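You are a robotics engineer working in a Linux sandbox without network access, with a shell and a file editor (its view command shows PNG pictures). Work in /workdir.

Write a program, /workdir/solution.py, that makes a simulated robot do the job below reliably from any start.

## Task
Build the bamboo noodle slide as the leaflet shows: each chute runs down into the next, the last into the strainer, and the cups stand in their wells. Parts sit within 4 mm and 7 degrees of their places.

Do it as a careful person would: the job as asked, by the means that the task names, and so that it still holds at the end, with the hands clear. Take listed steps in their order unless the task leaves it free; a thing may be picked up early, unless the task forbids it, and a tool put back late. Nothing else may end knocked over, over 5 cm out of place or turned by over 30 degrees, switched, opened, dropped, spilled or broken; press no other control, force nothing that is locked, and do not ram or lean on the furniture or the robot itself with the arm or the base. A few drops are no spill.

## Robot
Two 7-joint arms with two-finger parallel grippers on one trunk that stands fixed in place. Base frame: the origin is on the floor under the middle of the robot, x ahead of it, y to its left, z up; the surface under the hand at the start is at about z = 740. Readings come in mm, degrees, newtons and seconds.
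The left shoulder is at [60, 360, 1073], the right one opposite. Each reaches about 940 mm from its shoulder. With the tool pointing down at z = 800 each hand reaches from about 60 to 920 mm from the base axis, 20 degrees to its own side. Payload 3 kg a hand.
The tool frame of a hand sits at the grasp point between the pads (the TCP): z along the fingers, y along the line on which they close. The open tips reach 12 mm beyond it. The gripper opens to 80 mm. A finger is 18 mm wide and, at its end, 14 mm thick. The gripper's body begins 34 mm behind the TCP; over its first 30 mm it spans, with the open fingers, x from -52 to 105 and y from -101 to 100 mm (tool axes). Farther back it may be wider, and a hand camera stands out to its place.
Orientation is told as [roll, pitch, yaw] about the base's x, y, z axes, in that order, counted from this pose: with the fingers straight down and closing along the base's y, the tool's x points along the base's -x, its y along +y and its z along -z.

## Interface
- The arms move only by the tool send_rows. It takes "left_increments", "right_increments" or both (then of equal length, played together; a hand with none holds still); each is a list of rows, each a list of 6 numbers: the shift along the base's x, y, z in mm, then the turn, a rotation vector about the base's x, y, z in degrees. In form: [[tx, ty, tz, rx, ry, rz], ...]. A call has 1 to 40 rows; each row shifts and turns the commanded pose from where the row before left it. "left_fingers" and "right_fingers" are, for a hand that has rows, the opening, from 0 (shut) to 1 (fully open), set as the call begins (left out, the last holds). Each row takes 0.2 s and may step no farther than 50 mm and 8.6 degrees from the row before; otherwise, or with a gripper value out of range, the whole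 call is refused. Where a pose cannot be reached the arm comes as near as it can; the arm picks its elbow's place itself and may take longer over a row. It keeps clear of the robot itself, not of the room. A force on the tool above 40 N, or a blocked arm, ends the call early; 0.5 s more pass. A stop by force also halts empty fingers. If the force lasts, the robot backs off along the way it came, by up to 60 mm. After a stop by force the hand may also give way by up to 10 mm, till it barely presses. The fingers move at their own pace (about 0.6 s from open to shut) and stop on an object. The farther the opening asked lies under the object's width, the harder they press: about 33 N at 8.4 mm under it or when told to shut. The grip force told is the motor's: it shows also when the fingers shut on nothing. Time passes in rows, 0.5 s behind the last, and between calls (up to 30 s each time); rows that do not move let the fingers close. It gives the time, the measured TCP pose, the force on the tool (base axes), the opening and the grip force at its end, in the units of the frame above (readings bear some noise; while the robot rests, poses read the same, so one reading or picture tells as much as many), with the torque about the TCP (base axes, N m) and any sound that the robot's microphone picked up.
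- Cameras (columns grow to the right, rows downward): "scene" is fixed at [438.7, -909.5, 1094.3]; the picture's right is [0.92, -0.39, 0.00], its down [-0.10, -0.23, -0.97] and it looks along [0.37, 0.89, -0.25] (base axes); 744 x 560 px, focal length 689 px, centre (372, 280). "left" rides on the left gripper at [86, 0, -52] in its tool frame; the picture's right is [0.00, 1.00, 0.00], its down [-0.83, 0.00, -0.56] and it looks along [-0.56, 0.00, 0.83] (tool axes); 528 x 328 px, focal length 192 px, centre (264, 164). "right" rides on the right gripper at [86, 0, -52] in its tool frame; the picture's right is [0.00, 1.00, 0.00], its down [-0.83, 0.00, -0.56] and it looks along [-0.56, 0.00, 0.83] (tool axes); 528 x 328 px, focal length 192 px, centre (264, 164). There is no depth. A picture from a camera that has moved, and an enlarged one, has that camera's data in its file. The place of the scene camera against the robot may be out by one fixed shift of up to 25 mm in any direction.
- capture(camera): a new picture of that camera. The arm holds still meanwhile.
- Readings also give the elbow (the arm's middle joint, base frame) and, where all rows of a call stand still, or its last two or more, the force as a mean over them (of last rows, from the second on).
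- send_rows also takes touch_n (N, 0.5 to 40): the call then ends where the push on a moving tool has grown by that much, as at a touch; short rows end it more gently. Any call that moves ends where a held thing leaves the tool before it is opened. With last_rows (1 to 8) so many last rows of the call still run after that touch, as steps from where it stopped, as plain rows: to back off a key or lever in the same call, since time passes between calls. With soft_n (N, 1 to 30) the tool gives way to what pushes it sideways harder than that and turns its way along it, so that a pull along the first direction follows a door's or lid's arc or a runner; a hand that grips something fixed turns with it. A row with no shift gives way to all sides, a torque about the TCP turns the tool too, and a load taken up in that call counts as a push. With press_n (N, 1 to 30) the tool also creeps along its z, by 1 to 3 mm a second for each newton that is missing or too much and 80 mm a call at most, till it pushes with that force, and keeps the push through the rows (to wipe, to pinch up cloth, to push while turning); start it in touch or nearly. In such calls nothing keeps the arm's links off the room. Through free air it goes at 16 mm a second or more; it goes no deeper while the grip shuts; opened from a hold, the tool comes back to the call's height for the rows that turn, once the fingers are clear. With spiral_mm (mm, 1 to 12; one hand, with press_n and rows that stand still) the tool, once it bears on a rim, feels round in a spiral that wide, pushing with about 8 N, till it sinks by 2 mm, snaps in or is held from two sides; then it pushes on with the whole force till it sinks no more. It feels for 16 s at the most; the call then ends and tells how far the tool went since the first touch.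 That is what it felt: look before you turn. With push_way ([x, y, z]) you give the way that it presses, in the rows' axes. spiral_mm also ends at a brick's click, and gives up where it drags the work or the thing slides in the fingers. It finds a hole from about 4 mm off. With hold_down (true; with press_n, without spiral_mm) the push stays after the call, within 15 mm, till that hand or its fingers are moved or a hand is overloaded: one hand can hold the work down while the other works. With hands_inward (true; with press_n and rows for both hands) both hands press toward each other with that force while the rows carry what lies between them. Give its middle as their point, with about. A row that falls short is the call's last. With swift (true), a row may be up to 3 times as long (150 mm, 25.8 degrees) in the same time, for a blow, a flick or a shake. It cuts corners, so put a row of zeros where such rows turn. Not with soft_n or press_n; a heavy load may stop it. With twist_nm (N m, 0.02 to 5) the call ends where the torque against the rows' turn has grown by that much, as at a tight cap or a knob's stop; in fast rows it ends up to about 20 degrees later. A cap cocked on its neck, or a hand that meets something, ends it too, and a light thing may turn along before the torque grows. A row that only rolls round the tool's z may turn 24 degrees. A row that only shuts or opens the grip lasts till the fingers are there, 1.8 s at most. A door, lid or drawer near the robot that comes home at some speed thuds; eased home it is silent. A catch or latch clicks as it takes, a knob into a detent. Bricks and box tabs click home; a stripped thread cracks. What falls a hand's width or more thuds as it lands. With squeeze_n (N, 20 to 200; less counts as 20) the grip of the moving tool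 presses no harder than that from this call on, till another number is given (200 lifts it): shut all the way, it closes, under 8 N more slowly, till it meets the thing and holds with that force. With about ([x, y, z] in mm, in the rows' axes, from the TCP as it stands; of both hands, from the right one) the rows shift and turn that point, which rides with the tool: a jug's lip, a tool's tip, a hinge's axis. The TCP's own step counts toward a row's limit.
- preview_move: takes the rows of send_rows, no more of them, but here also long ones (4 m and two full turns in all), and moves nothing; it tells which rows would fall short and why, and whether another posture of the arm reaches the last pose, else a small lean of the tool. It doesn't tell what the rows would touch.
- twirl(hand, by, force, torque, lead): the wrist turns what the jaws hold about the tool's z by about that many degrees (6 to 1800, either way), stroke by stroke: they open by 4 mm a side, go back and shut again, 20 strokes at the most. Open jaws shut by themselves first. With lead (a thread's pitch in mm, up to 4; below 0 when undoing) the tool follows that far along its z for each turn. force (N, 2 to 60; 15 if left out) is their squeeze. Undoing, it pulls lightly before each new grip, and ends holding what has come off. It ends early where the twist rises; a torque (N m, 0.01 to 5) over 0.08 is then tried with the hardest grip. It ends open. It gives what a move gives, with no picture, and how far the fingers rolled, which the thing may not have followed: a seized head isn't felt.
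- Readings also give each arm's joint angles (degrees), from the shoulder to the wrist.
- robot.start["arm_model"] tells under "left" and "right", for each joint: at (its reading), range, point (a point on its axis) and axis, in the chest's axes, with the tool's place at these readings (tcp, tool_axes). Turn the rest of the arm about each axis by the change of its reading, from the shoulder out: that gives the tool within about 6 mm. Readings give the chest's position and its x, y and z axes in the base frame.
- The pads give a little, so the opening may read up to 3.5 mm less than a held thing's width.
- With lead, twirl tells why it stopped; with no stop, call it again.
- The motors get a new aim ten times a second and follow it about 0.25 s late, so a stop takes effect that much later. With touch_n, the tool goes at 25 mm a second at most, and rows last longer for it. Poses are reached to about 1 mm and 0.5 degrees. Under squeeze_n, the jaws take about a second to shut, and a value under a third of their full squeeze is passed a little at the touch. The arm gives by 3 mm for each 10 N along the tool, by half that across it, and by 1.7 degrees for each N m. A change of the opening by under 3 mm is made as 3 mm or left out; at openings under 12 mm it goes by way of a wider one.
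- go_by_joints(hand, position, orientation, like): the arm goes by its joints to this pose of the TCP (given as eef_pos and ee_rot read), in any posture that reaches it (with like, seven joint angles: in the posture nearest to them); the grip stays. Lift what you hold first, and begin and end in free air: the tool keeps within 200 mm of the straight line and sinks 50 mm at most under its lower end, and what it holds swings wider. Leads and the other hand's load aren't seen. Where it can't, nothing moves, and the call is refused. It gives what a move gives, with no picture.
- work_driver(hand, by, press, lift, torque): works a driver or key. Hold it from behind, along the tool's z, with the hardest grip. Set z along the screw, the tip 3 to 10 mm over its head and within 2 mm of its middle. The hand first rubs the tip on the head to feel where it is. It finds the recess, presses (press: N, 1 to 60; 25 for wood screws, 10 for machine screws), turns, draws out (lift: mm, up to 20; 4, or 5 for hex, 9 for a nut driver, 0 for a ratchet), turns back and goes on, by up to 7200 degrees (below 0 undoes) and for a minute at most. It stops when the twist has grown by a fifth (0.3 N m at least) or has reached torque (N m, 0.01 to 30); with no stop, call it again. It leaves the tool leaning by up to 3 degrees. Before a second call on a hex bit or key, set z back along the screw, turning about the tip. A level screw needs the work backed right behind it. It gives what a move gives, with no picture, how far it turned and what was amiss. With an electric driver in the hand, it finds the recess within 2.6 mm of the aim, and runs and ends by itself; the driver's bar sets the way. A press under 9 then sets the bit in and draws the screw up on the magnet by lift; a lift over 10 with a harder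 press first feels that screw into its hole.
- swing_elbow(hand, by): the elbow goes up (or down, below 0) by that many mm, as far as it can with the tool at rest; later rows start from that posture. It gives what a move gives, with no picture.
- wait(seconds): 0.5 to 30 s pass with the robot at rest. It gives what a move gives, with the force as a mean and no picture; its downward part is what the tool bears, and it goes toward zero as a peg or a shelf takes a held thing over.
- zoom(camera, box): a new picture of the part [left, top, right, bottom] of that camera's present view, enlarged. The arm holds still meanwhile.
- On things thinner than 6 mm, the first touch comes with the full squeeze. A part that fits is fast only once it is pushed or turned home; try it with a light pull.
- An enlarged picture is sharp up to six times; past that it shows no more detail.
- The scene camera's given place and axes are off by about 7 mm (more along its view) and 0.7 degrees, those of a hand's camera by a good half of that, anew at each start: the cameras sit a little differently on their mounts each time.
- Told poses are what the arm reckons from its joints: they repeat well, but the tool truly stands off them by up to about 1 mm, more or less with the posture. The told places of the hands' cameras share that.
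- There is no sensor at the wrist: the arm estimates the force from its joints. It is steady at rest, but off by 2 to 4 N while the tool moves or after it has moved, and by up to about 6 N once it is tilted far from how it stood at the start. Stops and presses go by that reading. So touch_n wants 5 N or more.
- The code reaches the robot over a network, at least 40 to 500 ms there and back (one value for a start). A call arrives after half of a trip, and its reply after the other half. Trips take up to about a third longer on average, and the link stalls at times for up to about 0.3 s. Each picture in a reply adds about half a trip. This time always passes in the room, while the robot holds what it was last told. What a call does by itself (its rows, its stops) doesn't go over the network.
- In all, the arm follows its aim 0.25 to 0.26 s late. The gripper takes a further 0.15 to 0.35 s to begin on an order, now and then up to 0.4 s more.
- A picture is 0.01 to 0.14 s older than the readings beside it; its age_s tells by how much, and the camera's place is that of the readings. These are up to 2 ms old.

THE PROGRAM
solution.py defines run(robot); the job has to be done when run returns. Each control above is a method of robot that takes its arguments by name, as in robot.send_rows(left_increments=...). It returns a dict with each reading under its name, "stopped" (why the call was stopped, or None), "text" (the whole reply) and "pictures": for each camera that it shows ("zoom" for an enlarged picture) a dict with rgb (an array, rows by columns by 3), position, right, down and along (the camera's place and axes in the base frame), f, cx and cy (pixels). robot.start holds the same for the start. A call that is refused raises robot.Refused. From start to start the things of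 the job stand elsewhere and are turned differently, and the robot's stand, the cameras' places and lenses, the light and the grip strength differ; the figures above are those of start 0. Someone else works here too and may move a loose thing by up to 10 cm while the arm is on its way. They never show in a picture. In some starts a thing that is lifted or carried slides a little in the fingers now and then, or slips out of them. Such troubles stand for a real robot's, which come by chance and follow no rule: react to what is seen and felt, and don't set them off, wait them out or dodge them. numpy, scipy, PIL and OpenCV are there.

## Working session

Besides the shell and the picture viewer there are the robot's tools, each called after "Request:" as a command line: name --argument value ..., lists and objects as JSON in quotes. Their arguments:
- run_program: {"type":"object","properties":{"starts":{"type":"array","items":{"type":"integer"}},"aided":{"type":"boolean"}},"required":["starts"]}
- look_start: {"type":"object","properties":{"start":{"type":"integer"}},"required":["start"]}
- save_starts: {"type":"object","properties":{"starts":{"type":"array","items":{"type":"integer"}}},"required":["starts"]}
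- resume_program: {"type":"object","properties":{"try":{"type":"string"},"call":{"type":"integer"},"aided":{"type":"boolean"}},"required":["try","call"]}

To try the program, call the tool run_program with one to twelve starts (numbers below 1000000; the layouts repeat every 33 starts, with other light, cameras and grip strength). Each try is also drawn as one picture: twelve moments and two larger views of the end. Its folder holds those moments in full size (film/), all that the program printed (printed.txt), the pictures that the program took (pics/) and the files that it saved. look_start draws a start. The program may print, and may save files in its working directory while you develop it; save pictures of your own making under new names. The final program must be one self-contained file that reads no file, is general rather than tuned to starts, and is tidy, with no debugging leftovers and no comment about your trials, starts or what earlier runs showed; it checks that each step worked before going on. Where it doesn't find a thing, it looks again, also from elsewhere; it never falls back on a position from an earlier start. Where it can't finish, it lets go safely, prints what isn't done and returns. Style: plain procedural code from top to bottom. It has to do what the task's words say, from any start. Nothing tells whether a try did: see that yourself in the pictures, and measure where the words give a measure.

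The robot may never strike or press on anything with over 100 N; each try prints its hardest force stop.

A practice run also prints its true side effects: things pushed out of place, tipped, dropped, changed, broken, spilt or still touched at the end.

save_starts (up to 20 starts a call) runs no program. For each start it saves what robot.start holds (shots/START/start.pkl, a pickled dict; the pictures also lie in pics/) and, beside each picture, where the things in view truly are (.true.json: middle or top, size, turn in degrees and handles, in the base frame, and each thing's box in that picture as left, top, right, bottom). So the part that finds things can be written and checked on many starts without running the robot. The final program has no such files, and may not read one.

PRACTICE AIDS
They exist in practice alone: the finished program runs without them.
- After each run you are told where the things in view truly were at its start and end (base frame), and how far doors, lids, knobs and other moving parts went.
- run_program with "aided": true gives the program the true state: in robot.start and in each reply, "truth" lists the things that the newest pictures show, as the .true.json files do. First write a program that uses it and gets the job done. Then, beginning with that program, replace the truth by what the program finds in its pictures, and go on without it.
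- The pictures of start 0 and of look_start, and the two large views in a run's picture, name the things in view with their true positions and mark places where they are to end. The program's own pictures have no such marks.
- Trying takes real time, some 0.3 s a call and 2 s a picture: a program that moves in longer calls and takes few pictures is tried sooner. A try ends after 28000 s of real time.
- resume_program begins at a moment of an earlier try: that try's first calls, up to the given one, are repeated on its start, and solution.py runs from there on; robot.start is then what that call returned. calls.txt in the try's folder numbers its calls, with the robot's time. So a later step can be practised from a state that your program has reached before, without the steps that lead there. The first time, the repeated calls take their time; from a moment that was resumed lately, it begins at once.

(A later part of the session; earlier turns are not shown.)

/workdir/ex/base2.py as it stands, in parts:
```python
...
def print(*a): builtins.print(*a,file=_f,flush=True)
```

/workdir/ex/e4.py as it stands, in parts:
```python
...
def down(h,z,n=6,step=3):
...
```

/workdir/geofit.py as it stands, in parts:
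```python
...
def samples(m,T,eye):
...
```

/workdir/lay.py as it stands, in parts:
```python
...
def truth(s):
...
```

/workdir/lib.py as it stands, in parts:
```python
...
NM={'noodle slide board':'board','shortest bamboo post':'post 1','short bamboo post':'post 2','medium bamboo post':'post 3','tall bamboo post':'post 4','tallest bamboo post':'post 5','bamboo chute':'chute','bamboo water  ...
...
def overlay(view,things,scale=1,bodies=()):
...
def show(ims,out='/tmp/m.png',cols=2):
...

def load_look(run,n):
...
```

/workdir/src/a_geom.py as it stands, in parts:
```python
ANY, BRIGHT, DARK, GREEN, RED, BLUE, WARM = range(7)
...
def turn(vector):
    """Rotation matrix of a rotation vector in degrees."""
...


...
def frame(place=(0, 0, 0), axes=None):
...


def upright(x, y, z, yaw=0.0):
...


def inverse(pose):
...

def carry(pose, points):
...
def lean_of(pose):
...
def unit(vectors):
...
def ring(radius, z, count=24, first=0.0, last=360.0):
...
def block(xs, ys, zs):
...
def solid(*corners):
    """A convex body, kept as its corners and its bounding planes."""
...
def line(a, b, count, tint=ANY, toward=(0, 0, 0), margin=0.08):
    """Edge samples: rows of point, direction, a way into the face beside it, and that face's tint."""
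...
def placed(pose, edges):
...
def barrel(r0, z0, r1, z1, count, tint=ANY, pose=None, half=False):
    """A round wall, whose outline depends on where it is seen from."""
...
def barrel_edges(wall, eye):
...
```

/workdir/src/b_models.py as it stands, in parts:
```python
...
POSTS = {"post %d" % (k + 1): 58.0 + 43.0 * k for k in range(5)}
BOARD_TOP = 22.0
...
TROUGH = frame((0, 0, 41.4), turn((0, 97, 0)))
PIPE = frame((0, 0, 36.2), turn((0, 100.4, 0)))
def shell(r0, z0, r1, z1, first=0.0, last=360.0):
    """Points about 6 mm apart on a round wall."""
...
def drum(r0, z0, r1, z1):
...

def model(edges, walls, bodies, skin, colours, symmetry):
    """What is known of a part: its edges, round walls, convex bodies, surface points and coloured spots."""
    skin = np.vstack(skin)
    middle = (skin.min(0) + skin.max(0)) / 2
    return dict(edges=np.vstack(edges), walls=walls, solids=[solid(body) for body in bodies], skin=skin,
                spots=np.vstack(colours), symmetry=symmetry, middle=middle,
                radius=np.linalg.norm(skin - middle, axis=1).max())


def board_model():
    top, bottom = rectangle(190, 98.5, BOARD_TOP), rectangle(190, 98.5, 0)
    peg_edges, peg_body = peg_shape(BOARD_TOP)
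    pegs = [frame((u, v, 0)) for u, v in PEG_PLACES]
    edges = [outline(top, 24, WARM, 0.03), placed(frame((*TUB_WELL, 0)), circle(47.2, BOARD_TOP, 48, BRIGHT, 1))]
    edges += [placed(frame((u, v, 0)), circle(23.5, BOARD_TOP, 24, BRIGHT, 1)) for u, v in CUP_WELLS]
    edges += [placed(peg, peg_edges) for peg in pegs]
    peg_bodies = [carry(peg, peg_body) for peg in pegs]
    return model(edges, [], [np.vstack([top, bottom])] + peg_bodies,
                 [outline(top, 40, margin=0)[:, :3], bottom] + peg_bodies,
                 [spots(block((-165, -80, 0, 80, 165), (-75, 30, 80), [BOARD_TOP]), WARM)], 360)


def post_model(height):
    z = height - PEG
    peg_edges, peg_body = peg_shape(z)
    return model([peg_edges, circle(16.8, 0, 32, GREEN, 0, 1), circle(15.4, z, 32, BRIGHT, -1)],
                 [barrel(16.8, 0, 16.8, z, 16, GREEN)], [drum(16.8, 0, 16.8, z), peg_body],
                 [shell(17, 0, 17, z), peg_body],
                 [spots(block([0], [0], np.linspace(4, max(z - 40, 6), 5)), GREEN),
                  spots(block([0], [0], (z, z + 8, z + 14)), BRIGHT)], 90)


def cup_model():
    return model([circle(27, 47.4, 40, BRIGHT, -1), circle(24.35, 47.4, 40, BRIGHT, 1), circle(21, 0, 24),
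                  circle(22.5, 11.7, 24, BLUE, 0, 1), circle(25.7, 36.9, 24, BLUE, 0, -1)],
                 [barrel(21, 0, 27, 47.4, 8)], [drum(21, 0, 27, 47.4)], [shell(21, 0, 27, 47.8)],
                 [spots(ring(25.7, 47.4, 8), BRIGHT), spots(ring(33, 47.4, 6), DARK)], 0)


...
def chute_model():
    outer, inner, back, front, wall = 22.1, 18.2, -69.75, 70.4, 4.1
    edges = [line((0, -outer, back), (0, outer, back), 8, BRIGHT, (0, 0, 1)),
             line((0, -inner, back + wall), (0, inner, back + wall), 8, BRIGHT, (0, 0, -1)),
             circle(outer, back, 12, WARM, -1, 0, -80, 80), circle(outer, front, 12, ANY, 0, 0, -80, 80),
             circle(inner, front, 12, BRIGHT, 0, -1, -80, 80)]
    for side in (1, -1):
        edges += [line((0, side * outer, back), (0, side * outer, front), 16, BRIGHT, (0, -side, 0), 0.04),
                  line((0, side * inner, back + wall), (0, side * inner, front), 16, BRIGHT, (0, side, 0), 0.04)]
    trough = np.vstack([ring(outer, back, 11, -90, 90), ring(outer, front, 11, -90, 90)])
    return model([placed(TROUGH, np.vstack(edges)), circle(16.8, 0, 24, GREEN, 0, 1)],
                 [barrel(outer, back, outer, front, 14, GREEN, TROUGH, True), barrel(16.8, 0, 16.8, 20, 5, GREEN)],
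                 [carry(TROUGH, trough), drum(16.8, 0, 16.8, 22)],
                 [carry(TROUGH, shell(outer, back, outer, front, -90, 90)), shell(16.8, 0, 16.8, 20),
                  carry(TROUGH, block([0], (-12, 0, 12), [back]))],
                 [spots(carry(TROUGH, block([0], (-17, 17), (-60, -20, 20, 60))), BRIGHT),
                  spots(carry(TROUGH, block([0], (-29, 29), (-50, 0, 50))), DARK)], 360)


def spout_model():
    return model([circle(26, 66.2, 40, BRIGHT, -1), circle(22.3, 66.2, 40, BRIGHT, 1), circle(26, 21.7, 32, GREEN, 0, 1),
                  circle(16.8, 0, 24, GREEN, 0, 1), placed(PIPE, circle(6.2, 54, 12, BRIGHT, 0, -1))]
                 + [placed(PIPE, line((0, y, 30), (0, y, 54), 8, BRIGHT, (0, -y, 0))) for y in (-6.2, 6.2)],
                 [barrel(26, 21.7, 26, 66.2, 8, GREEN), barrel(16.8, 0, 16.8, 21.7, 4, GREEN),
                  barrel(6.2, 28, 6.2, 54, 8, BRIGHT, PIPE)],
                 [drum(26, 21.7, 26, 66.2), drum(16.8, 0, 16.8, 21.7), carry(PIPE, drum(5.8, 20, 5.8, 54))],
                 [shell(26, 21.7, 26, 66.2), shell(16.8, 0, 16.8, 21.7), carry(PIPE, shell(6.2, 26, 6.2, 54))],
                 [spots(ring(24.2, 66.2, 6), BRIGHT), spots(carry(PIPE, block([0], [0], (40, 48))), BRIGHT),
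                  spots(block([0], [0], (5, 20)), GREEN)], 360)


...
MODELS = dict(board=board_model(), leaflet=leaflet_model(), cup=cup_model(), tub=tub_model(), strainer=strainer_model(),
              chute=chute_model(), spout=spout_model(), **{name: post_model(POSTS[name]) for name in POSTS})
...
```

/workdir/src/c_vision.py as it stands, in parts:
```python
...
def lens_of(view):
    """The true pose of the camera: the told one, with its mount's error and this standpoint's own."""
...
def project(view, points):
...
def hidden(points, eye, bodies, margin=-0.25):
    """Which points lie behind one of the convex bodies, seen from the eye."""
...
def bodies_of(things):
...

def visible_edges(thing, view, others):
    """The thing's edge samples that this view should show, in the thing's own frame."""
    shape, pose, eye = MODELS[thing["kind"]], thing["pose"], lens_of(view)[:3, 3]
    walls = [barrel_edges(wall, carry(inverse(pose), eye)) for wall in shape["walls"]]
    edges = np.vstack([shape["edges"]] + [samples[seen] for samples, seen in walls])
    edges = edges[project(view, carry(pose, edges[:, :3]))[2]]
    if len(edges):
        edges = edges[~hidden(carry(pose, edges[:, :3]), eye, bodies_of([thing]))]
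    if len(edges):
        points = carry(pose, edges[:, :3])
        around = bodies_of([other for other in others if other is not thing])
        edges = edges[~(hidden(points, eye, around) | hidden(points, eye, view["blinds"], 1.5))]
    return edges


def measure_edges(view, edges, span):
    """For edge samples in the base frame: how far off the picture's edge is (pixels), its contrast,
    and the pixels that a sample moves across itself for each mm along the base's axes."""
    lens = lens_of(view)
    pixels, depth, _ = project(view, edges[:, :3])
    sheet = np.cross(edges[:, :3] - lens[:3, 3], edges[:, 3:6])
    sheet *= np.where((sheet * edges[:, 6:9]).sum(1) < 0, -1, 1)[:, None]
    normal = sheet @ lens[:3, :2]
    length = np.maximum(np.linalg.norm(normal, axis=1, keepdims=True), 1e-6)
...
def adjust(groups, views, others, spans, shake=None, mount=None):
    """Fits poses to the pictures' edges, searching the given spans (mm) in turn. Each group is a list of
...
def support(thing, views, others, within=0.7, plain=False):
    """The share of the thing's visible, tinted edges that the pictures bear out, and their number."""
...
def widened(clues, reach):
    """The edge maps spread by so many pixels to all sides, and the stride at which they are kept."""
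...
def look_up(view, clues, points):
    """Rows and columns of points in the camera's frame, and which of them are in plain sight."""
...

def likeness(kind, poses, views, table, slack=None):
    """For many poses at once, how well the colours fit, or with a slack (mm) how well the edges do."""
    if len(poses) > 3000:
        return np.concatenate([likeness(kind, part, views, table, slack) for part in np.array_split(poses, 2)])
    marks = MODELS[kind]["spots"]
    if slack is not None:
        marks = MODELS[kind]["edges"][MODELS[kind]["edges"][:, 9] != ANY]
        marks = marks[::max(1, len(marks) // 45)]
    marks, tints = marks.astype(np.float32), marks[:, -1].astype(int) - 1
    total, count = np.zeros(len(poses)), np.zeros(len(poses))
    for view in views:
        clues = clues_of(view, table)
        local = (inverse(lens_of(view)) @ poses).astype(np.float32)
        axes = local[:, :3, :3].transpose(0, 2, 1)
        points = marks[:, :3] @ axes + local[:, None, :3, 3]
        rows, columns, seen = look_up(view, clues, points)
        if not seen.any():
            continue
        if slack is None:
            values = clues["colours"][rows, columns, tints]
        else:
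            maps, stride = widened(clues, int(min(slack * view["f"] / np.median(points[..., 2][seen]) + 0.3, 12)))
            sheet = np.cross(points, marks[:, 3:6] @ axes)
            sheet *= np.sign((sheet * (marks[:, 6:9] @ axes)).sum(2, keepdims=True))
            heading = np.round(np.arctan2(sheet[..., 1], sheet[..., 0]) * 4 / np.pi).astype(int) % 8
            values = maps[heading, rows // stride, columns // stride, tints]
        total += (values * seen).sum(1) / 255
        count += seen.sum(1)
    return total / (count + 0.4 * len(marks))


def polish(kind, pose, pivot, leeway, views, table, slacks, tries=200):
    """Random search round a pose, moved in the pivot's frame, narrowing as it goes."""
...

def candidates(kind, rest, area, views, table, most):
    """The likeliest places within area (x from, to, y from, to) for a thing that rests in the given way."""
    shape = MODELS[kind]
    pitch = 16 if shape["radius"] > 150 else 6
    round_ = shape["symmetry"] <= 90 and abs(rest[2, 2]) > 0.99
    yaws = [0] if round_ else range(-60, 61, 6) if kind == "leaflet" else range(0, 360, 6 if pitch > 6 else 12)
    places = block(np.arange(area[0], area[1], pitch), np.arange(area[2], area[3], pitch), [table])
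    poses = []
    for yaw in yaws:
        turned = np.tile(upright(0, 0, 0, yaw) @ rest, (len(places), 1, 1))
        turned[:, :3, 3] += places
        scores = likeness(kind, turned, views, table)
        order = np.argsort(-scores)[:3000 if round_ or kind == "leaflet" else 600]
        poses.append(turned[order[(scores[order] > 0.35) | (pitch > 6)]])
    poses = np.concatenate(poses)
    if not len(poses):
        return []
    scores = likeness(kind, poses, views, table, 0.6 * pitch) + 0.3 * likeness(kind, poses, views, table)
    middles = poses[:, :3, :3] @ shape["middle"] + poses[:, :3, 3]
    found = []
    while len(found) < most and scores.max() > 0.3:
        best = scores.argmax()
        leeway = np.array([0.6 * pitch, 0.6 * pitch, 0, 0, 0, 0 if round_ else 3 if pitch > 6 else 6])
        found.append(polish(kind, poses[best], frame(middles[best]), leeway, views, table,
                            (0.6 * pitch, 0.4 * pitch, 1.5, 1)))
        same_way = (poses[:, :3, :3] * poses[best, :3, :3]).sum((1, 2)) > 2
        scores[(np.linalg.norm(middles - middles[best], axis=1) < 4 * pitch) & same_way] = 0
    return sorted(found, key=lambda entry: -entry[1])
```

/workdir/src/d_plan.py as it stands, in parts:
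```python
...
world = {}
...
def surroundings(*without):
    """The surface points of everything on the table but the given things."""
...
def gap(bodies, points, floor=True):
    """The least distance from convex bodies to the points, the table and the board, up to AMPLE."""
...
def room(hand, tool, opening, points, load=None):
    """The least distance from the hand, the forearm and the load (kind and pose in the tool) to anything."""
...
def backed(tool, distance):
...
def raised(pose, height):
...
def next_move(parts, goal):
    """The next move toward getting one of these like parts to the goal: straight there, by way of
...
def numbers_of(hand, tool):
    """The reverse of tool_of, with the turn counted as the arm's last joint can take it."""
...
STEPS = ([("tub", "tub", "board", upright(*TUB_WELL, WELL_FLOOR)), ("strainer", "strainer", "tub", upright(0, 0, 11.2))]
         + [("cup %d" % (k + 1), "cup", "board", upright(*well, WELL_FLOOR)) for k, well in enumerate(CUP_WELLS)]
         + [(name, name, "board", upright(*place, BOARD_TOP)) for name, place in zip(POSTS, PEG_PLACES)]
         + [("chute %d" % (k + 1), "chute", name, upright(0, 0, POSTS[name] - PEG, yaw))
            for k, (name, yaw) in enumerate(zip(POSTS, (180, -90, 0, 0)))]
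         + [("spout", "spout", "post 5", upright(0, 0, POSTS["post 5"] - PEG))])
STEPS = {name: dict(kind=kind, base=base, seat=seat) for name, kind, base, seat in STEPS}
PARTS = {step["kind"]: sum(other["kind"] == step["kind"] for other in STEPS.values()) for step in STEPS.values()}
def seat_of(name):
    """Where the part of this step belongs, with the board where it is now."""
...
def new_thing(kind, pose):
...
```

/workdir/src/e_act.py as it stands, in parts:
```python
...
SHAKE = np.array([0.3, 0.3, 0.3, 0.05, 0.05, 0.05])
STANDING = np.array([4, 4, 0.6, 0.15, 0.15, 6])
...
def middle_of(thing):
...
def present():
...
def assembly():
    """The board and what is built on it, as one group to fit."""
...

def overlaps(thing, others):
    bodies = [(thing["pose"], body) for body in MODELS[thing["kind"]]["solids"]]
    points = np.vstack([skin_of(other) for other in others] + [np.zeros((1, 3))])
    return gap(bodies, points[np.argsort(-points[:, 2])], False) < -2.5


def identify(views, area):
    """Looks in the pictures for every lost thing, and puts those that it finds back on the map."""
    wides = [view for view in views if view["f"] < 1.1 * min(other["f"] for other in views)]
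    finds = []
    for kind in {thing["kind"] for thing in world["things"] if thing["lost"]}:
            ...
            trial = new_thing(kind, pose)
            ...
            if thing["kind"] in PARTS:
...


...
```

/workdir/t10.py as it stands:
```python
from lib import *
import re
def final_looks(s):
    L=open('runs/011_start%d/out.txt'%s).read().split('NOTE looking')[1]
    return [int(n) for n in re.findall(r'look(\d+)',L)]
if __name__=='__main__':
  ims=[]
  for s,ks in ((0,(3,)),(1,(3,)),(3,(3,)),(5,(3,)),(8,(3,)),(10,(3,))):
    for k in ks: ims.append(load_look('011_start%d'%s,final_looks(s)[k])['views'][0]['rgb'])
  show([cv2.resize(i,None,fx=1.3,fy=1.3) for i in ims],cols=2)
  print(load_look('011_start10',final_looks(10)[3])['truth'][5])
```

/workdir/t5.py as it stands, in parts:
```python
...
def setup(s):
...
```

View /tmp/m.png

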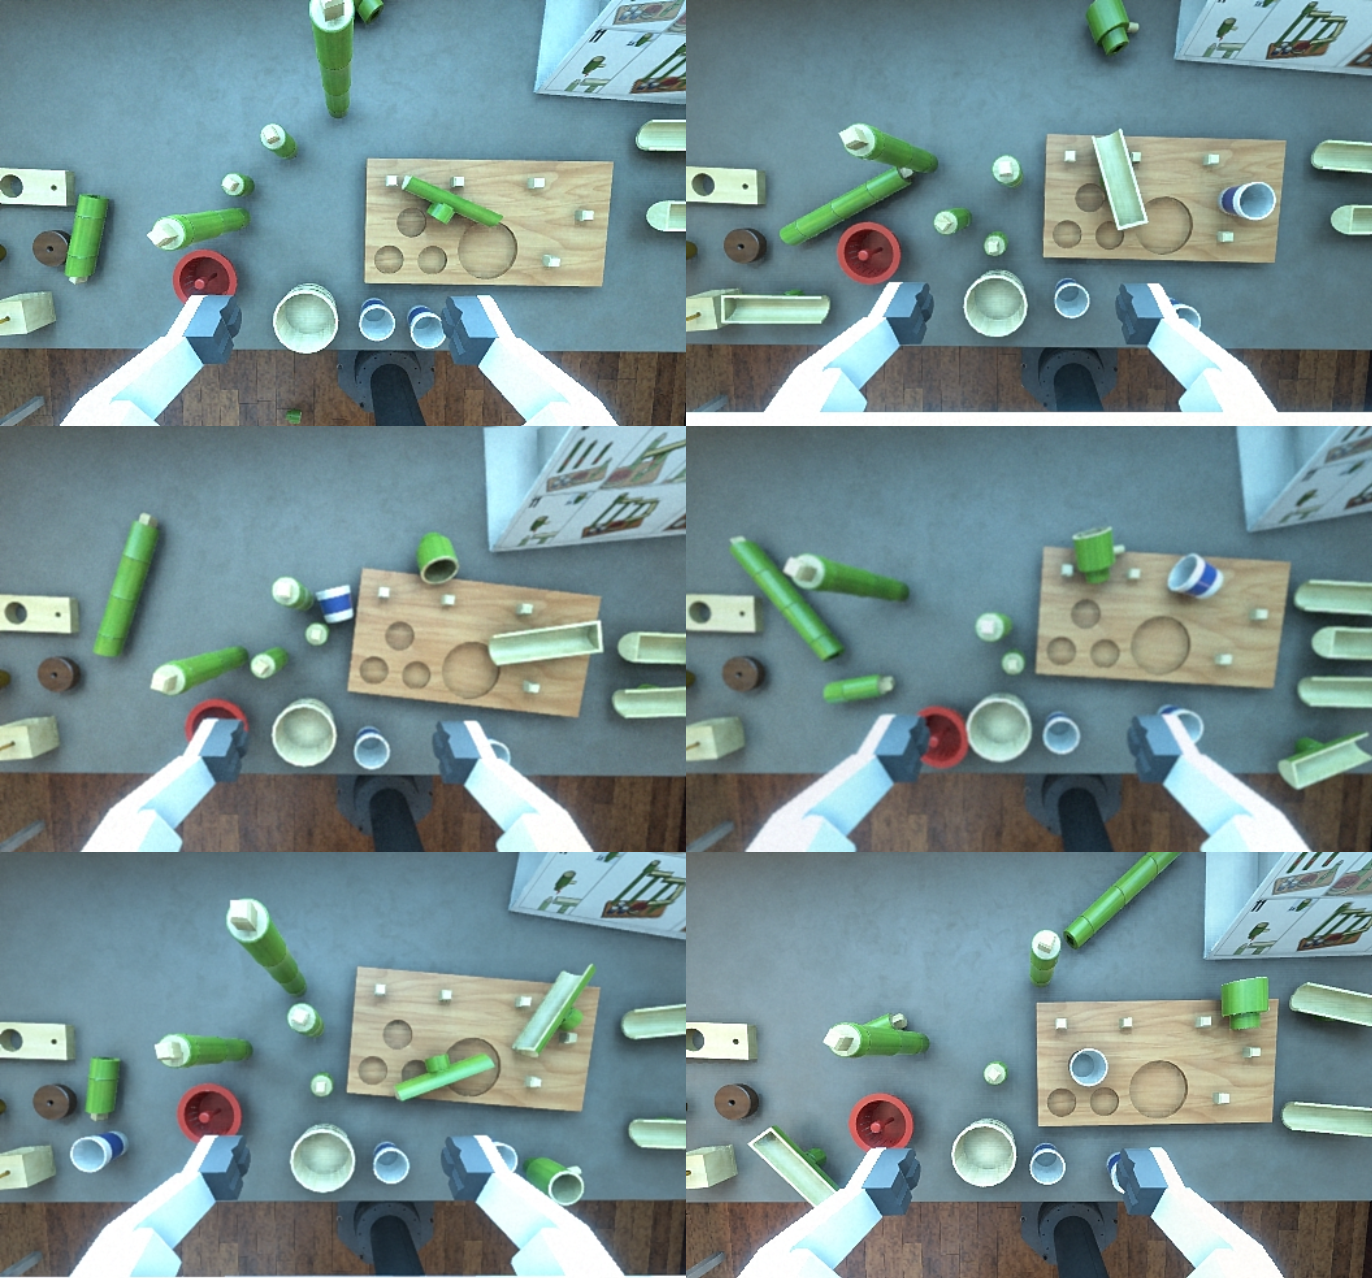

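```bash
cd /workdir && cp -r src keep/src_v2 && python3 - <<'E'
p='src/b_models.py'; s=open(p).read()
old=s[s.index('def model(edges'):s.index('def board_model')]
new='''def resting(skin, middle, down):
    """The pose of a part that rests at the origin with this direction of its own pointing down."""
    axes = turn((0, 180, 0))
    if down[:2] != (0, 0):
        axes = turn(unit(np.cross(down, (0, 0, -1))) * np.degrees(np.arccos(-unit(down)[2])))
    return frame(np.r_[-(axes @ middle)[:2], -(skin @ axes[2]).min()], axes)


def model(edges, walls, bodies, skin, colours, symmetry, flanks=None, downs=()):
    """What is known of a part: its edges, round walls, convex bodies, surface points, coloured spots when
    it stands and when it has fallen, the turn that leaves it the same, and the ways it can lie."""
    edges, skin = np.vstack(edges), np.vstack(skin)
    middle = (skin.min(0) + skin.max(0)) / 2
    tinted = edges[edges[:, 9] != ANY]
    marks = [np.c_[tinted, np.zeros(len(tinted))][::max(1, len(tinted) // 40)]]
    for wall, side in ((wall, side) for wall in walls for side in (1, -1) if wall["tint"] != ANY):
        axis = line((0, 0, wall["z0"]), (0, 0, wall["z1"]), wall["count"] // 2, wall["tint"])
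        marks.append(np.c_[placed(wall["pose"], axis), side * np.linspace(wall["r0"], wall["r1"], len(axis))])
    return dict(edges=edges, walls=walls, solids=[solid(body) for body in bodies], skin=skin, marks=np.vstack(marks),
                spots=np.vstack(colours), flanks=np.vstack(flanks or colours), symmetry=symmetry, middle=middle,
                radius=np.linalg.norm(skin - middle, axis=1).max(), rests=[resting(skin, middle, d) for d in downs])


'''
s=s.replace(old,new)
s=s.replace('''                  spots(block([0], [0], (z, z + 8, z + 14)), BRIGHT)], 90)''','''                  spots(block([0], [0], (z, z + 8, z + 14)), BRIGHT)], 90,
                 [spots(block([0], [0], np.linspace(4, z - 5, 7)), GREEN), spots(block([0], [0], (z + 7, z + 12)), BRIGHT)],
                 [(1, 0, 0)])''')
s=s.replace('''                 [barrel(21, 0, 27, 47.4, 8)], [drum(21, 0, 27, 47.4)], [shell(21, 0, 27, 47.8)],
                 [spots(ring(25.7, 47.4, 8), BRIGHT), spots(ring(33, 47.4, 6), DARK)], 0)''','''                 [barrel(21, 0, 22.5, 11.7, 2), barrel(22.5, 11.7, 25.7, 36.9, 6, BLUE), barrel(25.7, 36.9, 27, 47.4, 2)],
                 [drum(21, 0, 27, 47.4)], [shell(21, 0, 27, 47.8)],
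                 [spots(ring(25.7, 47.4, 8), BRIGHT), spots(ring(33, 47.4, 6), DARK)], 0,
                 [spots(ring(22, 24, 8), BLUE), spots(ring(22, 44, 4), BRIGHT)], [(1, 0, -0.126), (0, 0, 1)])''')
s=s.replace('''                  spots(carry(TROUGH, block([0], (-29, 29), (-50, 0, 50))), DARK)], 360)''','''                  spots(carry(TROUGH, block([0], (-29, 29), (-50, 0, 50))), DARK)], 360,
                 [spots(carry(TROUGH, block([16], [0], np.linspace(-62, 62, 6))), GREEN),
                  spots(block((-9, 9), [0], (4, 12)), GREEN)],
                 [(-0.015, 1, -0.126), (-0.015, -1, -0.126), (0.122, 0, 0.993)])''')
s=s.replace('''                  spots(block([0], [0], (5, 20)), GREEN)], 360)''','''                  spots(block([0], [0], (5, 20)), GREEN)], 360,
                 [spots(np.vstack([ring(18, 28, 4), ring(18, 52, 4), [(0, 0, 5)]]), GREEN),
                  spots(carry(PIPE, block([0], [0], (40, 48))), BRIGHT)],
                 [(0.37, 0.93, 0), (0.37, -0.93, 0), (-1, 0, 0), (0, 0, 1)])''')
open(p,'w').write(s)

p='src/c_vision.py'; s=open(p).read()
old=s[s.index('    marks = MODELS[kind]["spots"]\n'):s.index('    total, count = np.zeros(len(poses))')]
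new='''    marks = MODELS[kind]["marks" if slack else "spots" if poses[0, 2, 2] > 0.8 else "flanks"].astype(np.float32)
    tints = marks[:, 9 if slack else 3].astype(int) - 1
'''
s=s.replace(old,new)
old=s[s.index('        rows, columns, seen = look_up(view, clues, points)\n'):s.index('        total += (values * seen)')]
new='''        if slack:
            sheet = np.cross(points, marks[:, 3:6] @ axes)
            sheet /= np.linalg.norm(sheet, axis=2, keepdims=True) + 1e-6
            points += sheet * marks[:, 10:]
            sheet *= np.sign((sheet * (marks[:, 6:9] @ axes)).sum(2, keepdims=True) - marks[:, 10:])
        rows, columns, seen = look_up(view, clues, points)
        if not seen.any():
            continue
        if slack:
            maps, stride = widened(clues, int(min(slack * view["f"] / np.median(points[..., 2][seen]) + 0.3, 12)))
            heading = np.round(np.arctan2(sheet[..., 1], sheet[..., 0]) * 4 / np.pi).astype(int) % 8
            values = maps[heading, rows // stride, columns // stride, tints]
        else:
            values = clues["colours"][rows, columns, tints]
'''
s=s.replace(old,new)
s=s.replace('def likeness(kind, poses, views, table, slack=None):','def likeness(kind, poses, views, table, slack=0.0):')
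s=s.replace('''        edges = edges[~(hidden(points, eye, around) | hidden(points, eye, view["blinds"], 1.5))]
    return edges''','''        edges = edges[~(hidden(points, eye, around) | hidden(points, eye, view["blinds"], 1.5))]
    if len(edges) and lean_of(pose) > 20:
        edges[hidden(carry(pose, edges[:, :3] + 2 * edges[:, 6:9]), eye, bodies_of([thing])), 9] = ANY
    return edges''')
old=s[s.index('def candidates('):]
new='''def candidates(kind, rest, places, views, table, most):
    """The likeliest poses for a thing that rests in the given way on one of the places."""
    shape, large, fallen = MODELS[kind], MODELS[kind]["radius"] > 150, lean_of(rest) > 20
    round_ = shape["symmetry"] <= 90 and abs(rest[2, 2]) > 0.99
    yaws = [0] if round_ else range(-60, 61, 6) if kind == "leaflet" else range(0, 360, 6 if large else 12)
    poses = []
    for yaw in yaws:
        turned = np.tile(upright(0, 0, 0, yaw) @ rest, (len(places), 1, 1))
        turned[:, :3, 3] += places
        scores = likeness(kind, turned, views, table)
        order = np.argsort(-scores)[:3000 if round_ or kind == "leaflet" else 600]
        poses.append(turned[order[(scores[order] > 0.35) | large]])
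    poses = np.concatenate(poses)
    if not len(poses):
        return []
    slack = 10.0 if large else 3.6
    scores = likeness(kind, poses, views, table, slack) + 0.3 * likeness(kind, poses, views, table)
    middles = poses[:, :3, :3] @ shape["middle"] + poses[:, :3, 3]
    leeway = np.array([slack, slack, 4 * fallen, 6 * fallen, 6 * fallen, 0 if round_ else 3 if large else 6])
    found = []
    while len(found) < most and scores.max() > 0.3:
        best = scores.argmax()
        found.append(polish(kind, poses[best], frame(middles[best]), leeway, views, table,
                            (slack, 0.7 * slack, 1.5, 1), 600 if fallen else 200))
        same_way = (poses[:, :3, :3] * poses[best, :3, :3]).sum((1, 2)) > 2
        scores[(np.linalg.norm(middles - middles[best], axis=1) < 7 * slack) & same_way] = 0
    return sorted(found, key=lambda entry: -entry[1])
'''
s=s.replace(old,new)
open(p,'w').write(s)
E
cat > t11.py <<'E'
from t10 import *
def grid(pitch,board=None,table=740.):
    P=block(np.arange(545,1100,pitch),np.arange(-560,640,pitch),[table])
    if board is not None: P[(np.abs(carry(inverse(board),P)[:,:2])<(190,98.5)).all(1),2]+=BOARD_TOP
    return P
ims=[]
for s in map(int,sys.argv[1:]):
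    V=[];truth={}
    for n in final_looks(s)[:4]+final_looks(s)[-1:]:
        d=load_look('011_start%d'%s,n); V.append(d['views'][0])
        for t in d['truth']: truth[tuple(t['centre'])]=t
    V=V[2:]
    best=[]
    for kind in {t['kind'] for t in world['things'] if t['lost']}:
        t0=time.time(); res=[]
        for k,rest in enumerate([np.eye(4)]+MODELS[kind]['rests']):
            for pose,score in candidates(kind,rest,grid(6,world['board']['pose']),V,740.,6):
                trial=new_thing(kind,pose)
                if score<.4: continue
                adjust([([trial],frame(middle_of(trial)),np.array([6,6,3,4,4,6.]) if k else STANDING)],V,present(),(3,2,1.5))
                if overlaps(trial,present()): continue
                sh,c=support(trial,V,present())
                res.append((score+sh,k,score,sh,c,trial))
        res.sort(key=lambda r:-r[0])
        print(s,kind,'%.0fs'%(time.time()-t0),[(t['centre'],t.get('tilt')) for t in truth.values() if NM.get(t['name'])==kind and not any(np.linalg.norm(middle_of(u)-t['centre'])<12 for u in present())])
        for r in res[:4]: print('     rest',r[1],'score %.2f share %.2f n %d'%r[2:5],middle_of(r[5]).round(),'lean %.0f'%lean_of(r[5]['pose']))
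        best+=[r[5] for r in res[:1]]
    ims+=[overlay(V[1],best,1.3)]
show(ims)
E
python3 t11.py 0 1 3 5 8 10
```

```text
0 post 3 2s [([724.0, 613.0, 757.0], 90)]
     rest 0 score 0.51 share 0.94 n 124 [939. 209. 812.] lean 0
     rest 1 score 0.61 share 0.72 n 18 [727. 613. 757.] lean 87
     rest 1 score 0.45 share 0.34 n 126 [795.  56. 789.] lean 94
     rest 1 score 0.51 share 0.20 n 40 [743. 608. 758.] lean 99
0 chute 6s [([1087.0, 170.0, 760.0], 83), ([785.0, 47.0, 782.0], 83)]
     rest 2 score 0.59 share 0.49 n 142 [785.  47. 782.] lean 84
     rest 1 score 0.53 share 0.35 n 168 [786.  50. 782.] lean 83
     rest 1 score 0.46 share 0.31 n 134 [788.  58. 777.] lean 83
     rest 1 score 0.46 share 0.29 n 35 [1091.  168.  757.] lean 84
0 cup 2s [([720.0, -440.0, 764.0], 83)]
     rest 0 score 0.73 share 0.62 n 332 [604. 148. 764.] lean 0
     rest 0 score 0.72 share 0.60 n 227 [592.  70. 764.] lean 0
     rest 1 score 0.57 share 0.61 n 200 [ 718. -442.  762.] lean 82
     rest 1 score 0.49 share 0.36 n 142 [ 712. -444.  759.] lean 79
0 post 1 2s [([813.0, 364.0, 769.0], 0)]
     rest 0 score 0.51 share 0.95 n 147 [939. 209. 769.] lean 0
     rest 0 score 0.51 share 0.93 n 96 [874. 291. 769.] lean 0
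     rest 0 score 0.66 share 0.75 n 99 [814. 363. 769.] lean 0
     rest 0 score 0.46 share 0.70 n 20 [750. 465. 769.] lean 0
0 spout 8s [([-274.0, 439.0, 21.0], 90)]
     rest 2 score 0.46 share 0.80 n 25 [730. 447. 754.] lean 90
     rest 2 score 0.44 share 0.30 n 67 [1092.  168.  766.] lean 100
     rest 0 score 0.40 share 0.26 n 46 [744. 461. 773.] lean 0
     rest 4 score 0.42 share 0.23 n 183 [788.  39. 793.] lean 166
1 post 5 2s [([782.0, 488.0, 757.0], 90)]
     rest 1 score 0.55 share 0.43 n 46 [782. 491. 747.] lean 92
     rest 1 score 0.42 share 0.33 n 6 [804. 486. 749.] lean 85
1 chute 5s [([615.0, 603.0, 765.0], 0), ([822.0, 70.0, 787.0], 0)]
     rest 0 score 0.59 share 0.78 n 120 [615. 599. 765.] lean 0
     rest 0 score 0.60 share 0.65 n 351 [822.  69. 788.] lean 0
     rest 1 score 0.45 share 0.45 n 105 [791. 465. 761.] lean 103
     rest 1 score 0.45 share 0.41 n 105 [779. 491. 750.] lean 105
1 cup 2s [([794.0, -124.0, 786.0], 0)]
     rest 0 score 0.72 share 0.57 n 308 [637. 129. 765.] lean 0
     rest 0 score 0.70 share 0.51 n 338 [ 794. -124.  787.] lean 0
     rest 2 score 0.41 share 0.31 n 89 [ 793. -117.  788.] lean 167
     rest 1 score 0.48 share 0.17 n 155 [ 795. -124.  791.] lean 101
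1 spout 7s [([1059.0, 68.0, 761.0], 90)]
     rest 4 score 0.43 share 0.43 n 30 [855. 410. 768.] lean 170
     rest 3 score 0.52 share 0.32 n 94 [1046.   81.  787.] lean 80
     rest 4 score 0.44 share 0.37 n 97 [1058.   80.  774.] lean 170
     rest 2 score 0.44 share 0.36 n 66 [796. 466. 762.] lean 106
3 chute 5s [([738.0, -427.0, 766.0], 66), ([678.0, -319.0, 765.0], 0), ([770.0, -94.0, 787.0], 0)]
     rest 0 score 0.61 share 0.73 n 295 [770. -94. 787.] lean 0
     rest 0 score 0.61 share 0.63 n 267 [ 677. -319.  765.] lean 0
     rest 0 score 0.56 share 0.50 n 284 [ 677. -317.  765.] lean 0
     rest 1 score 0.49 share 0.52 n 110 [ 736. -432.  760.] lean 67
3 spout 6s [([896.0, 50.0, 767.0], 54)]
     rest 1 score 0.49 share 0.35 n 342 [904.  74. 772.] lean 67
     rest 2 score 0.40 share 0.34 n 70 [ 740. -423.  761.] lean 108
     rest 4 score 0.46 share 0.28 n 18 [716. 439. 772.] lean 159
     rest 3 score 0.48 share 0.22 n 9 [722. 450. 774.] lean 94
3 cup 2s [([827.0, 211.0, 764.0], 83)]
     rest 0 score 0.71 share 0.59 n 316 [599. 154. 764.] lean 0
     rest 1 score 0.63 share 0.61 n 152 [827. 212. 773.] lean 79
     rest 1 score 0.64 share 0.40 n 166 [827. 217. 771.] lean 102
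     rest 0 score 0.55 share 0.49 n 96 [589. -35. 764.] lean 0
3 post 1 2s [([780.0, 241.0, 769.0], 0)]
     rest 0 score 0.54 share 0.91 n 56 [740. 309. 769.] lean 0
     rest 0 score 0.71 share 0.64 n 213 [781. 241. 769.] lean 0
     rest 1 score 0.58 share 0.44 n 99 [ 742. -422.  760.] lean 76
     rest 1 score 0.48 share 0.43 n 37 [ 734. -436.  757.] lean 90
3 post 5 1s [([854.0, 543.0, 757.0], 90)]
     rest 1 score 0.56 share 0.76 n 17 [859. 541. 759.] lean 99
     rest 1 score 0.45 share 0.72 n 18 [842. 552. 754.] lean 87
     rest 0 score 0.41 share 0.06 n 147 [752. 347. 855.] lean 0
5 chute 5s [([578.0, -269.0, 765.0], 0)]
     rest 0 score 0.65 share 0.53 n 354 [ 579. -269.  765.] lean 0
     rest 0 score 0.57 share 0.41 n 342 [ 580. -271.  765.] lean 0
     rest 2 score 0.44 share 0.32 n 69 [ 571. -266.  759.] lean 89
     rest 2 score 0.42 share 0.09 n 22 [859. 506. 760.] lean 85
5 post 2 2s [([687.0, 473.0, 757.0], 90)]
     rest 1 score 0.50 share 1.00 n 18 [780. 543. 758.] lean 78
     rest 1 score 0.40 share 0.69 n 26 [888. 600. 758.] lean 88
     rest 0 score 0.41 share 0.67 n 6 [865. 498. 790.] lean 0
     rest 1 score 0.56 share 0.37 n 54 [689. 467. 762.] lean 91
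5 spout 7s [([892.0, 95.0, 785.0], 67)]
     rest 1 score 0.63 share 0.47 n 237 [893.  95. 787.] lean 68
     rest 3 score 0.54 share 0.39 n 231 [881. 106. 804.] lean 68
     rest 0 score 0.44 share 0.35 n 40 [868. 507. 773.] lean 0
     rest 2 score 0.49 share 0.23 n 346 [896.  95. 787.] lean 92
5 cup 2s [([856.0, -41.0, 786.0], 83)]
     rest 0 score 0.57 share 0.66 n 61 [634. -36. 764.] lean 0
     rest 0 score 0.69 share 0.43 n 309 [622. 151. 765.] lean 0
     rest 1 score 0.55 share 0.56 n 233 [857. -40. 787.] lean 82
     rest 1 score 0.46 share 0.27 n 143 [859. -37. 787.] lean 103
5 post 5 1s [([831.0, 585.0, 757.0], 90)]
     rest 1 score 0.54 share 0.94 n 17 [832. 590. 752.] lean 78
     rest 1 score 0.48 share 0.68 n 53 [823. 583. 753.] lean 87
     rest 1 score 0.44 share 0.11 n 18 [782. 537. 760.] lean 93
5 strainer 0s [([615.0, 342.0, 770.0], 9)]
     rest 0 score 0.51 share 0.37 n 51 [619. 353. 765.] lean 0
8 post 2 2s [([731.0, 587.0, 757.0], 90)]
     rest 0 score 0.47 share 0.96 n 108 [896. 275. 791.] lean 0
     rest 0 score 0.49 share 0.91 n 81 [831. 247. 791.] lean 0
     rest 1 score 0.58 share 0.61 n 18 [730. 590. 753.] lean 90
     rest 1 score 0.57 share 0.28 n 54 [744. 578. 763.] lean 94
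8 chute 6s [([759.0, 55.0, 782.0], 83), ([846.0, -119.0, 782.0], 83)]
     rest 2 score 0.61 share 0.65 n 183 [759.  54. 782.] lean 82
     rest 1 score 0.52 share 0.52 n 198 [ 845. -120.  782.] lean 84
     rest 2 score 0.49 share 0.45 n 137 [755.  66. 784.] lean 86
     rest 2 score 0.47 share 0.47 n 152 [763.  40. 779.] lean 81
8 cup 2s [([636.0, 586.0, 764.0], 0)]
     rest 0 score 0.74 share 0.61 n 316 [616. 126. 764.] lean 0
     rest 0 score 0.61 share 0.62 n 116 [636. 586. 764.] lean 0
     rest 0 score 0.62 share 0.54 n 110 [624. -41. 764.] lean 0
     rest 1 score 0.55 share 0.22 n 27 [636. 587. 763.] lean 86
10 chute 6s [([612.0, 557.0, 765.0], 0), ([698.0, -529.0, 765.0], 0)]
     rest 0 score 0.58 share 0.89 n 101 [610. 556. 765.] lean 0
     rest 2 score 0.44 share 0.38 n 24 [610. 563. 757.] lean 94
     rest 1 score 0.41 share 0.34 n 119 [ 851. -121.  790.] lean 82
     rest 2 score 0.42 share 0.32 n 190 [1090.   -1.  752.] lean 77
10 post 2 2s [([823.0, 436.0, 757.0], 90)]
     rest 0 score 0.57 share 0.94 n 128 [913. 174. 790.] lean 0
     rest 1 score 0.52 share 0.55 n 88 [1063.   21.  765.] lean 90
     rest 1 score 0.48 share 0.51 n 126 [ 849. -132.  778.] lean 89
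     rest 1 score 0.52 share 0.43 n 61 [998.  92. 757.] lean 75
10 cup 2s [([770.0, 108.0, 778.0], 0)]
     rest 0 score 0.72 share 0.63 n 329 [615. 164. 764.] lean 0
     rest 0 score 0.63 share 0.56 n 147 [599.  38. 764.] lean 0
     rest 0 score 0.54 share 0.39 n 336 [770. 109. 786.] lean 0
     rest 2 score 0.43 share 0.28 n 101 [770. 103. 783.] lean 163
10 post 5 2s [([1043.0, 45.0, 757.0], 90)]
     rest 1 score 0.54 share 0.59 n 34 [1043.   44.  756.] lean 90
     rest 1 score 0.46 share 0.58 n 53 [1039.   48.  752.] lean 89
     rest 1 score 0.46 share 0.40 n 108 [1092.  -10.  744.] lean 71
10 spout 8s [([862.0, -135.0, 783.0], 91)]
     rest 4 score 0.48 share 0.60 n 10 [806. 438. 770.] lean 167
     rest 1 score 0.58 share 0.45 n 109 [ 862. -135.  782.] lean 90
     rest 3 score 0.52 share 0.35 n 144 [ 859. -120.  801.] lean 81
     rest 4 score 0.44 share 0.42 n 104 [1060.   24.  770.] lean 166
```

```bash
cd /workdir && python3 - <<'E'
p='src/c_vision.py'; s=open(p).read()
old=s[s.index('def visible_edges('):s.index('def measure_edges(')]
new='''def visible_edges(thing, view, others):
    """The thing's edge samples that this view should show, in the thing's own frame."""
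    shape, pose, eye = MODELS[thing["kind"]], thing["pose"], lens_of(view)[:3, 3]
    edges = shape["edges"].copy()
    if lean_of(pose) > 20:
        edges[hidden(carry(pose, edges[:, :3] + 2 * edges[:, 6:9]), eye, bodies_of([thing])), 9] = ANY
    walls = [barrel_edges(wall, carry(inverse(pose), eye)) for wall in shape["walls"]]
    edges = np.vstack([edges] + [samples[seen] for samples, seen in walls])
    edges = edges[project(view, carry(pose, edges[:, :3]))[2]]
    if len(edges):
        edges = edges[~hidden(carry(pose, edges[:, :3]), eye, bodies_of([thing]))]
    if len(edges):
        points = carry(pose, edges[:, :3])
        around = bodies_of([other for other in others if other is not thing])
        edges = edges[~(hidden(points, eye, around) | hidden(points, eye, view["blinds"], 1.5))]
    return edges


'''
s=s.replace(old,new); open(p,'w').write(s)
p='src/e_act.py'; s=open(p).read()
old=s[s.index('def overlaps('):s.index('def identify(')]
new='''def overlaps(thing, others):
    """Whether the thing would stand where one of the others is."""
    bodies = [(thing["pose"], body) for body in MODELS[thing["kind"]]["solids"]]
    points = [carry(other["pose"], MODELS[other["kind"]]["skin"] * (scale, scale, 1)) for other in others for scale in (1, 0.7)
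              if scale == 1 or other["kind"] in PARTS]
    points = np.vstack(points + [np.zeros((1, 3))])
    return gap(bodies, points[np.argsort(-points[:, 2])], False) < -4


'''
s=s.replace(old,new); open(p,'w').write(s)
E
cat > t11.py <<'E'
from t10 import *
def grid(pitch,board=None,table=740.):
    P=block(np.arange(545,1100,pitch),np.arange(-560,640,pitch),[table])
    if board is not None: P[(np.abs(carry(inverse(board),P)[:,:2])<(190,98.5)).all(1),2]+=BOARD_TOP
    return P
ims=[]
for s in map(int,sys.argv[1:]):
    V=[];truth={}
    for n in final_looks(s)[:4]+final_looks(s)[-1:]:
        d=load_look('011_start%d'%s,n); V.append(d['views'][0])
        for t in d['truth']: truth[tuple(t['centre'])]=t
    for v in V: adjust([assembly()], [v], present(), (3, 2, 1), SHAKE)
    V=V[2:]
    best=[]
    for kind in {t['kind'] for t in world['things'] if t['lost']}:
        t0=time.time(); res=[]
        for k,rest in enumerate([np.eye(4)]+MODELS[kind]['rests']):
            for pose,score in candidates(kind,rest,grid(6,world['board']['pose']),V,740.,8 if k==0 else 5):
                trial=new_thing(kind,pose)
                if score<.4: continue
                adjust([([trial],frame(middle_of(trial)),np.array([6,6,2,3,3,6.]) if k else STANDING)],V,present(),(3,2,1.5,1.5))
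                if overlaps(trial,present()): continue
                sh,c=support(trial,V,present())
                res.append((score+sh*c/(c+30),k,score,sh,c,trial))
        res.sort(key=lambda r:-r[0])
        T=[t for t in truth.values() if NM.get(t['name'])==kind and not any(np.linalg.norm(middle_of(u)-t['centre'])<12 for u in present())]
        def ok(r): return '*' if any(np.linalg.norm(middle_of(r[5])-t['centre'])<9 and abs(lean_of(r[5]['pose'])-t.get('tilt',0))<10 for t in T) else ' '
        print(s,kind,[int(t.get('tilt',0)) for t in T],' | '.join('%sr%d %.2f %.2f n%d'%(ok(r),*r[1:5]) for r in res[:4]))
        best+=[r[5] for r in res[:1]]
    ims+=[overlay(V[1],best,1.3)]
show(ims)
E
python3 t11.py 0 1 3 5 8 10
```

```text
0 chute [83, 83] *r2 0.59 0.63 n201 | *r1 0.51 0.43 n209 |  r1 0.46 0.33 n197 | *r1 0.46 0.37 n59
0 post 1 [0] *r0 0.65 0.76 n99 |  r0 0.46 0.70 n23 |  r1 0.47 0.31 n185 |  r1 0.53 0.58 n12
0 post 3 [90] *r1 0.60 0.76 n50 |  r1 0.51 0.54 n70 |  r1 0.45 0.36 n222
0 spout [90]  r2 0.44 0.32 n111 |  r4 0.44 0.31 n90 |  r4 0.42 0.26 n287 |  r1 0.42 0.24 n168
0 cup [83] *r1 0.56 0.60 n224 |  r1 0.49 0.36 n171 |  r2 0.41 0.47 n74 |  r0 0.42 0.30 n230
1 spout [90] *r1 0.59 0.41 n155 |  r3 0.51 0.38 n176 |  r2 0.57 0.25 n311 |  r4 0.44 0.37 n178
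1 chute [0, 0] *r0 0.61 0.67 n351 | *r0 0.60 0.78 n120 |  r0 0.51 0.62 n117 |  r3 0.46 0.53 n49
1 post 5 [90] *r1 0.54 0.64 n75 |  r0 0.41 0.20 n130 |  r1 0.42 0.16 n32
1 cup [0] *r0 0.72 0.52 n338 |  r2 0.40 0.41 n121 |  r1 0.48 0.27 n190
3 chute [66, 0, 0] *r0 0.61 0.73 n292 | *r0 0.61 0.63 n266 | *r0 0.56 0.50 n284 |  r1 0.50 0.53 n137
3 post 5 [90] *r1 0.57 0.78 n49 |  r1 0.45 0.88 n49 |  r0 0.41 0.23 n144
3 post 1 [0] *r0 0.71 0.65 n213 |  r1 0.58 0.34 n154 |  r1 0.51 0.32 n217 |  r1 0.48 0.34 n93
3 spout [54]  r1 0.50 0.35 n426 |  r4 0.46 0.27 n281 |  r4 0.46 0.47 n32 |  r4 0.45 0.23 n288
3 cup [83] *r1 0.63 0.59 n187 |  r1 0.60 0.35 n251 |  r0 0.41 0.20 n258
5 chute [0] *r0 0.65 0.55 n354 | *r0 0.57 0.42 n344 |  r0 0.44 0.32 n314 |  r2 0.42 0.26 n121
5 post 2 [90]  r1 0.50 0.86 n50 | *r1 0.56 0.62 n87 |  r1 0.41 0.26 n186 |  r1 0.44 0.19 n151
5 post 5 [90] *r1 0.48 0.78 n85 |  r1 0.50 0.84 n50 |  r0 0.41 0.19 n79 |  r1 0.44 0.15 n48
5 spout [67] *r1 0.61 0.54 n363 |  r3 0.54 0.44 n351 |  r2 0.56 0.41 n298 |  r4 0.51 0.31 n271
5 strainer [9] *r0 0.67 0.86 n49 |  r0 0.51 0.39 n51
5 cup [83] *r1 0.54 0.57 n268 |  r1 0.46 0.33 n177 |  r2 0.43 0.34 n118 | *r1 0.41 0.30 n177
8 post 2 [90] *r1 0.58 0.84 n50 |  r1 0.57 0.49 n86 |  r0 0.44 0.34 n268 |  r1 0.44 0.28 n185
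8 cup [0] *r0 0.55 0.67 n116 |  r1 0.53 0.18 n39
8 chute [83, 83] *r2 0.60 0.65 n251 | *r1 0.55 0.55 n238 | *r1 0.52 0.55 n254 | *r2 0.50 0.54 n236
10 chute [0, 0] *r0 0.58 0.89 n101 | *r0 0.53 0.82 n84 | *r0 0.52 0.64 n223 |  r3 0.48 0.46 n68
10 post 2 [90]  r1 0.51 0.72 n144 |  r1 0.48 0.72 n89 |  r1 0.52 0.50 n125 |  r1 0.46 0.37 n218
10 post 5 [90] *r1 0.56 0.77 n100 | *r1 0.46 0.71 n115 |  r1 0.48 0.50 n153
10 spout [91] *r1 0.58 0.67 n194 |  r3 0.52 0.40 n253 | *r2 0.51 0.30 n417 |  r1 0.44 0.56 n45
10 cup [0] *r0 0.54 0.40 n336 |  r2 0.43 0.32 n137
```

```bash
cd /workdir && cat > t6.py <<'E'
from t5 import *
setup(11)
for name in list(STEPS)[:5]:
    t=[t for t in world['things'] if t['kind']==STEPS[name]['kind'] and t['step'] is None][0]; t['pose']=seat_of(name); t['step']=name
for k in range(2):
    m=next_move([t for t in world['things'] if t['kind']=='post 1'],seat_of('post 1'))
    th,g,h=m['thing'],m['grip'],m['hand']; tool=th['pose']@g['tool']; print(th['kind'],th['pose'][:2,3],h,numbers_of(h,tool),m['cost'],m['goal'][:2,3])
    if k==0: th['pose']=m['goal']
pts=surroundings(th)
for r in (0,15,32,50,70,100,140,180): print(r,'%.1f %.1f'%(room(h,raised(tool,r),45,pts),room(h,raised(backed(tool,45),r),45,pts)))
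print([(t['kind'],t['pose'][:2,3]) for t in world['things'] if t['kind'] in POSTS])
E
python3 t6.py
```

```text
post 3 [782. 251.] left [782. 251. 856.   0.   0. -64.] 0.028 [600.  35.]
post 1 [731. 236.] left [ 731.  236.  770.   -0.   12. -108.] 3.4183318979657265 [600. 175.]
0 4.1 3.5
15 4.3 3.6
32 4.2 3.6
50 4.2 7.8
70 5.2 14.6
100 13.5 21.5
140 13.7 30.0
180 20.4 30.0
[('post 1', array([731., 236.])), ('post 2', array([872., 247.])), ('post 3', array([600.,  35.])), ('post 4', array([709., 289.])), ('post 5', array([933., 291.]))]
```

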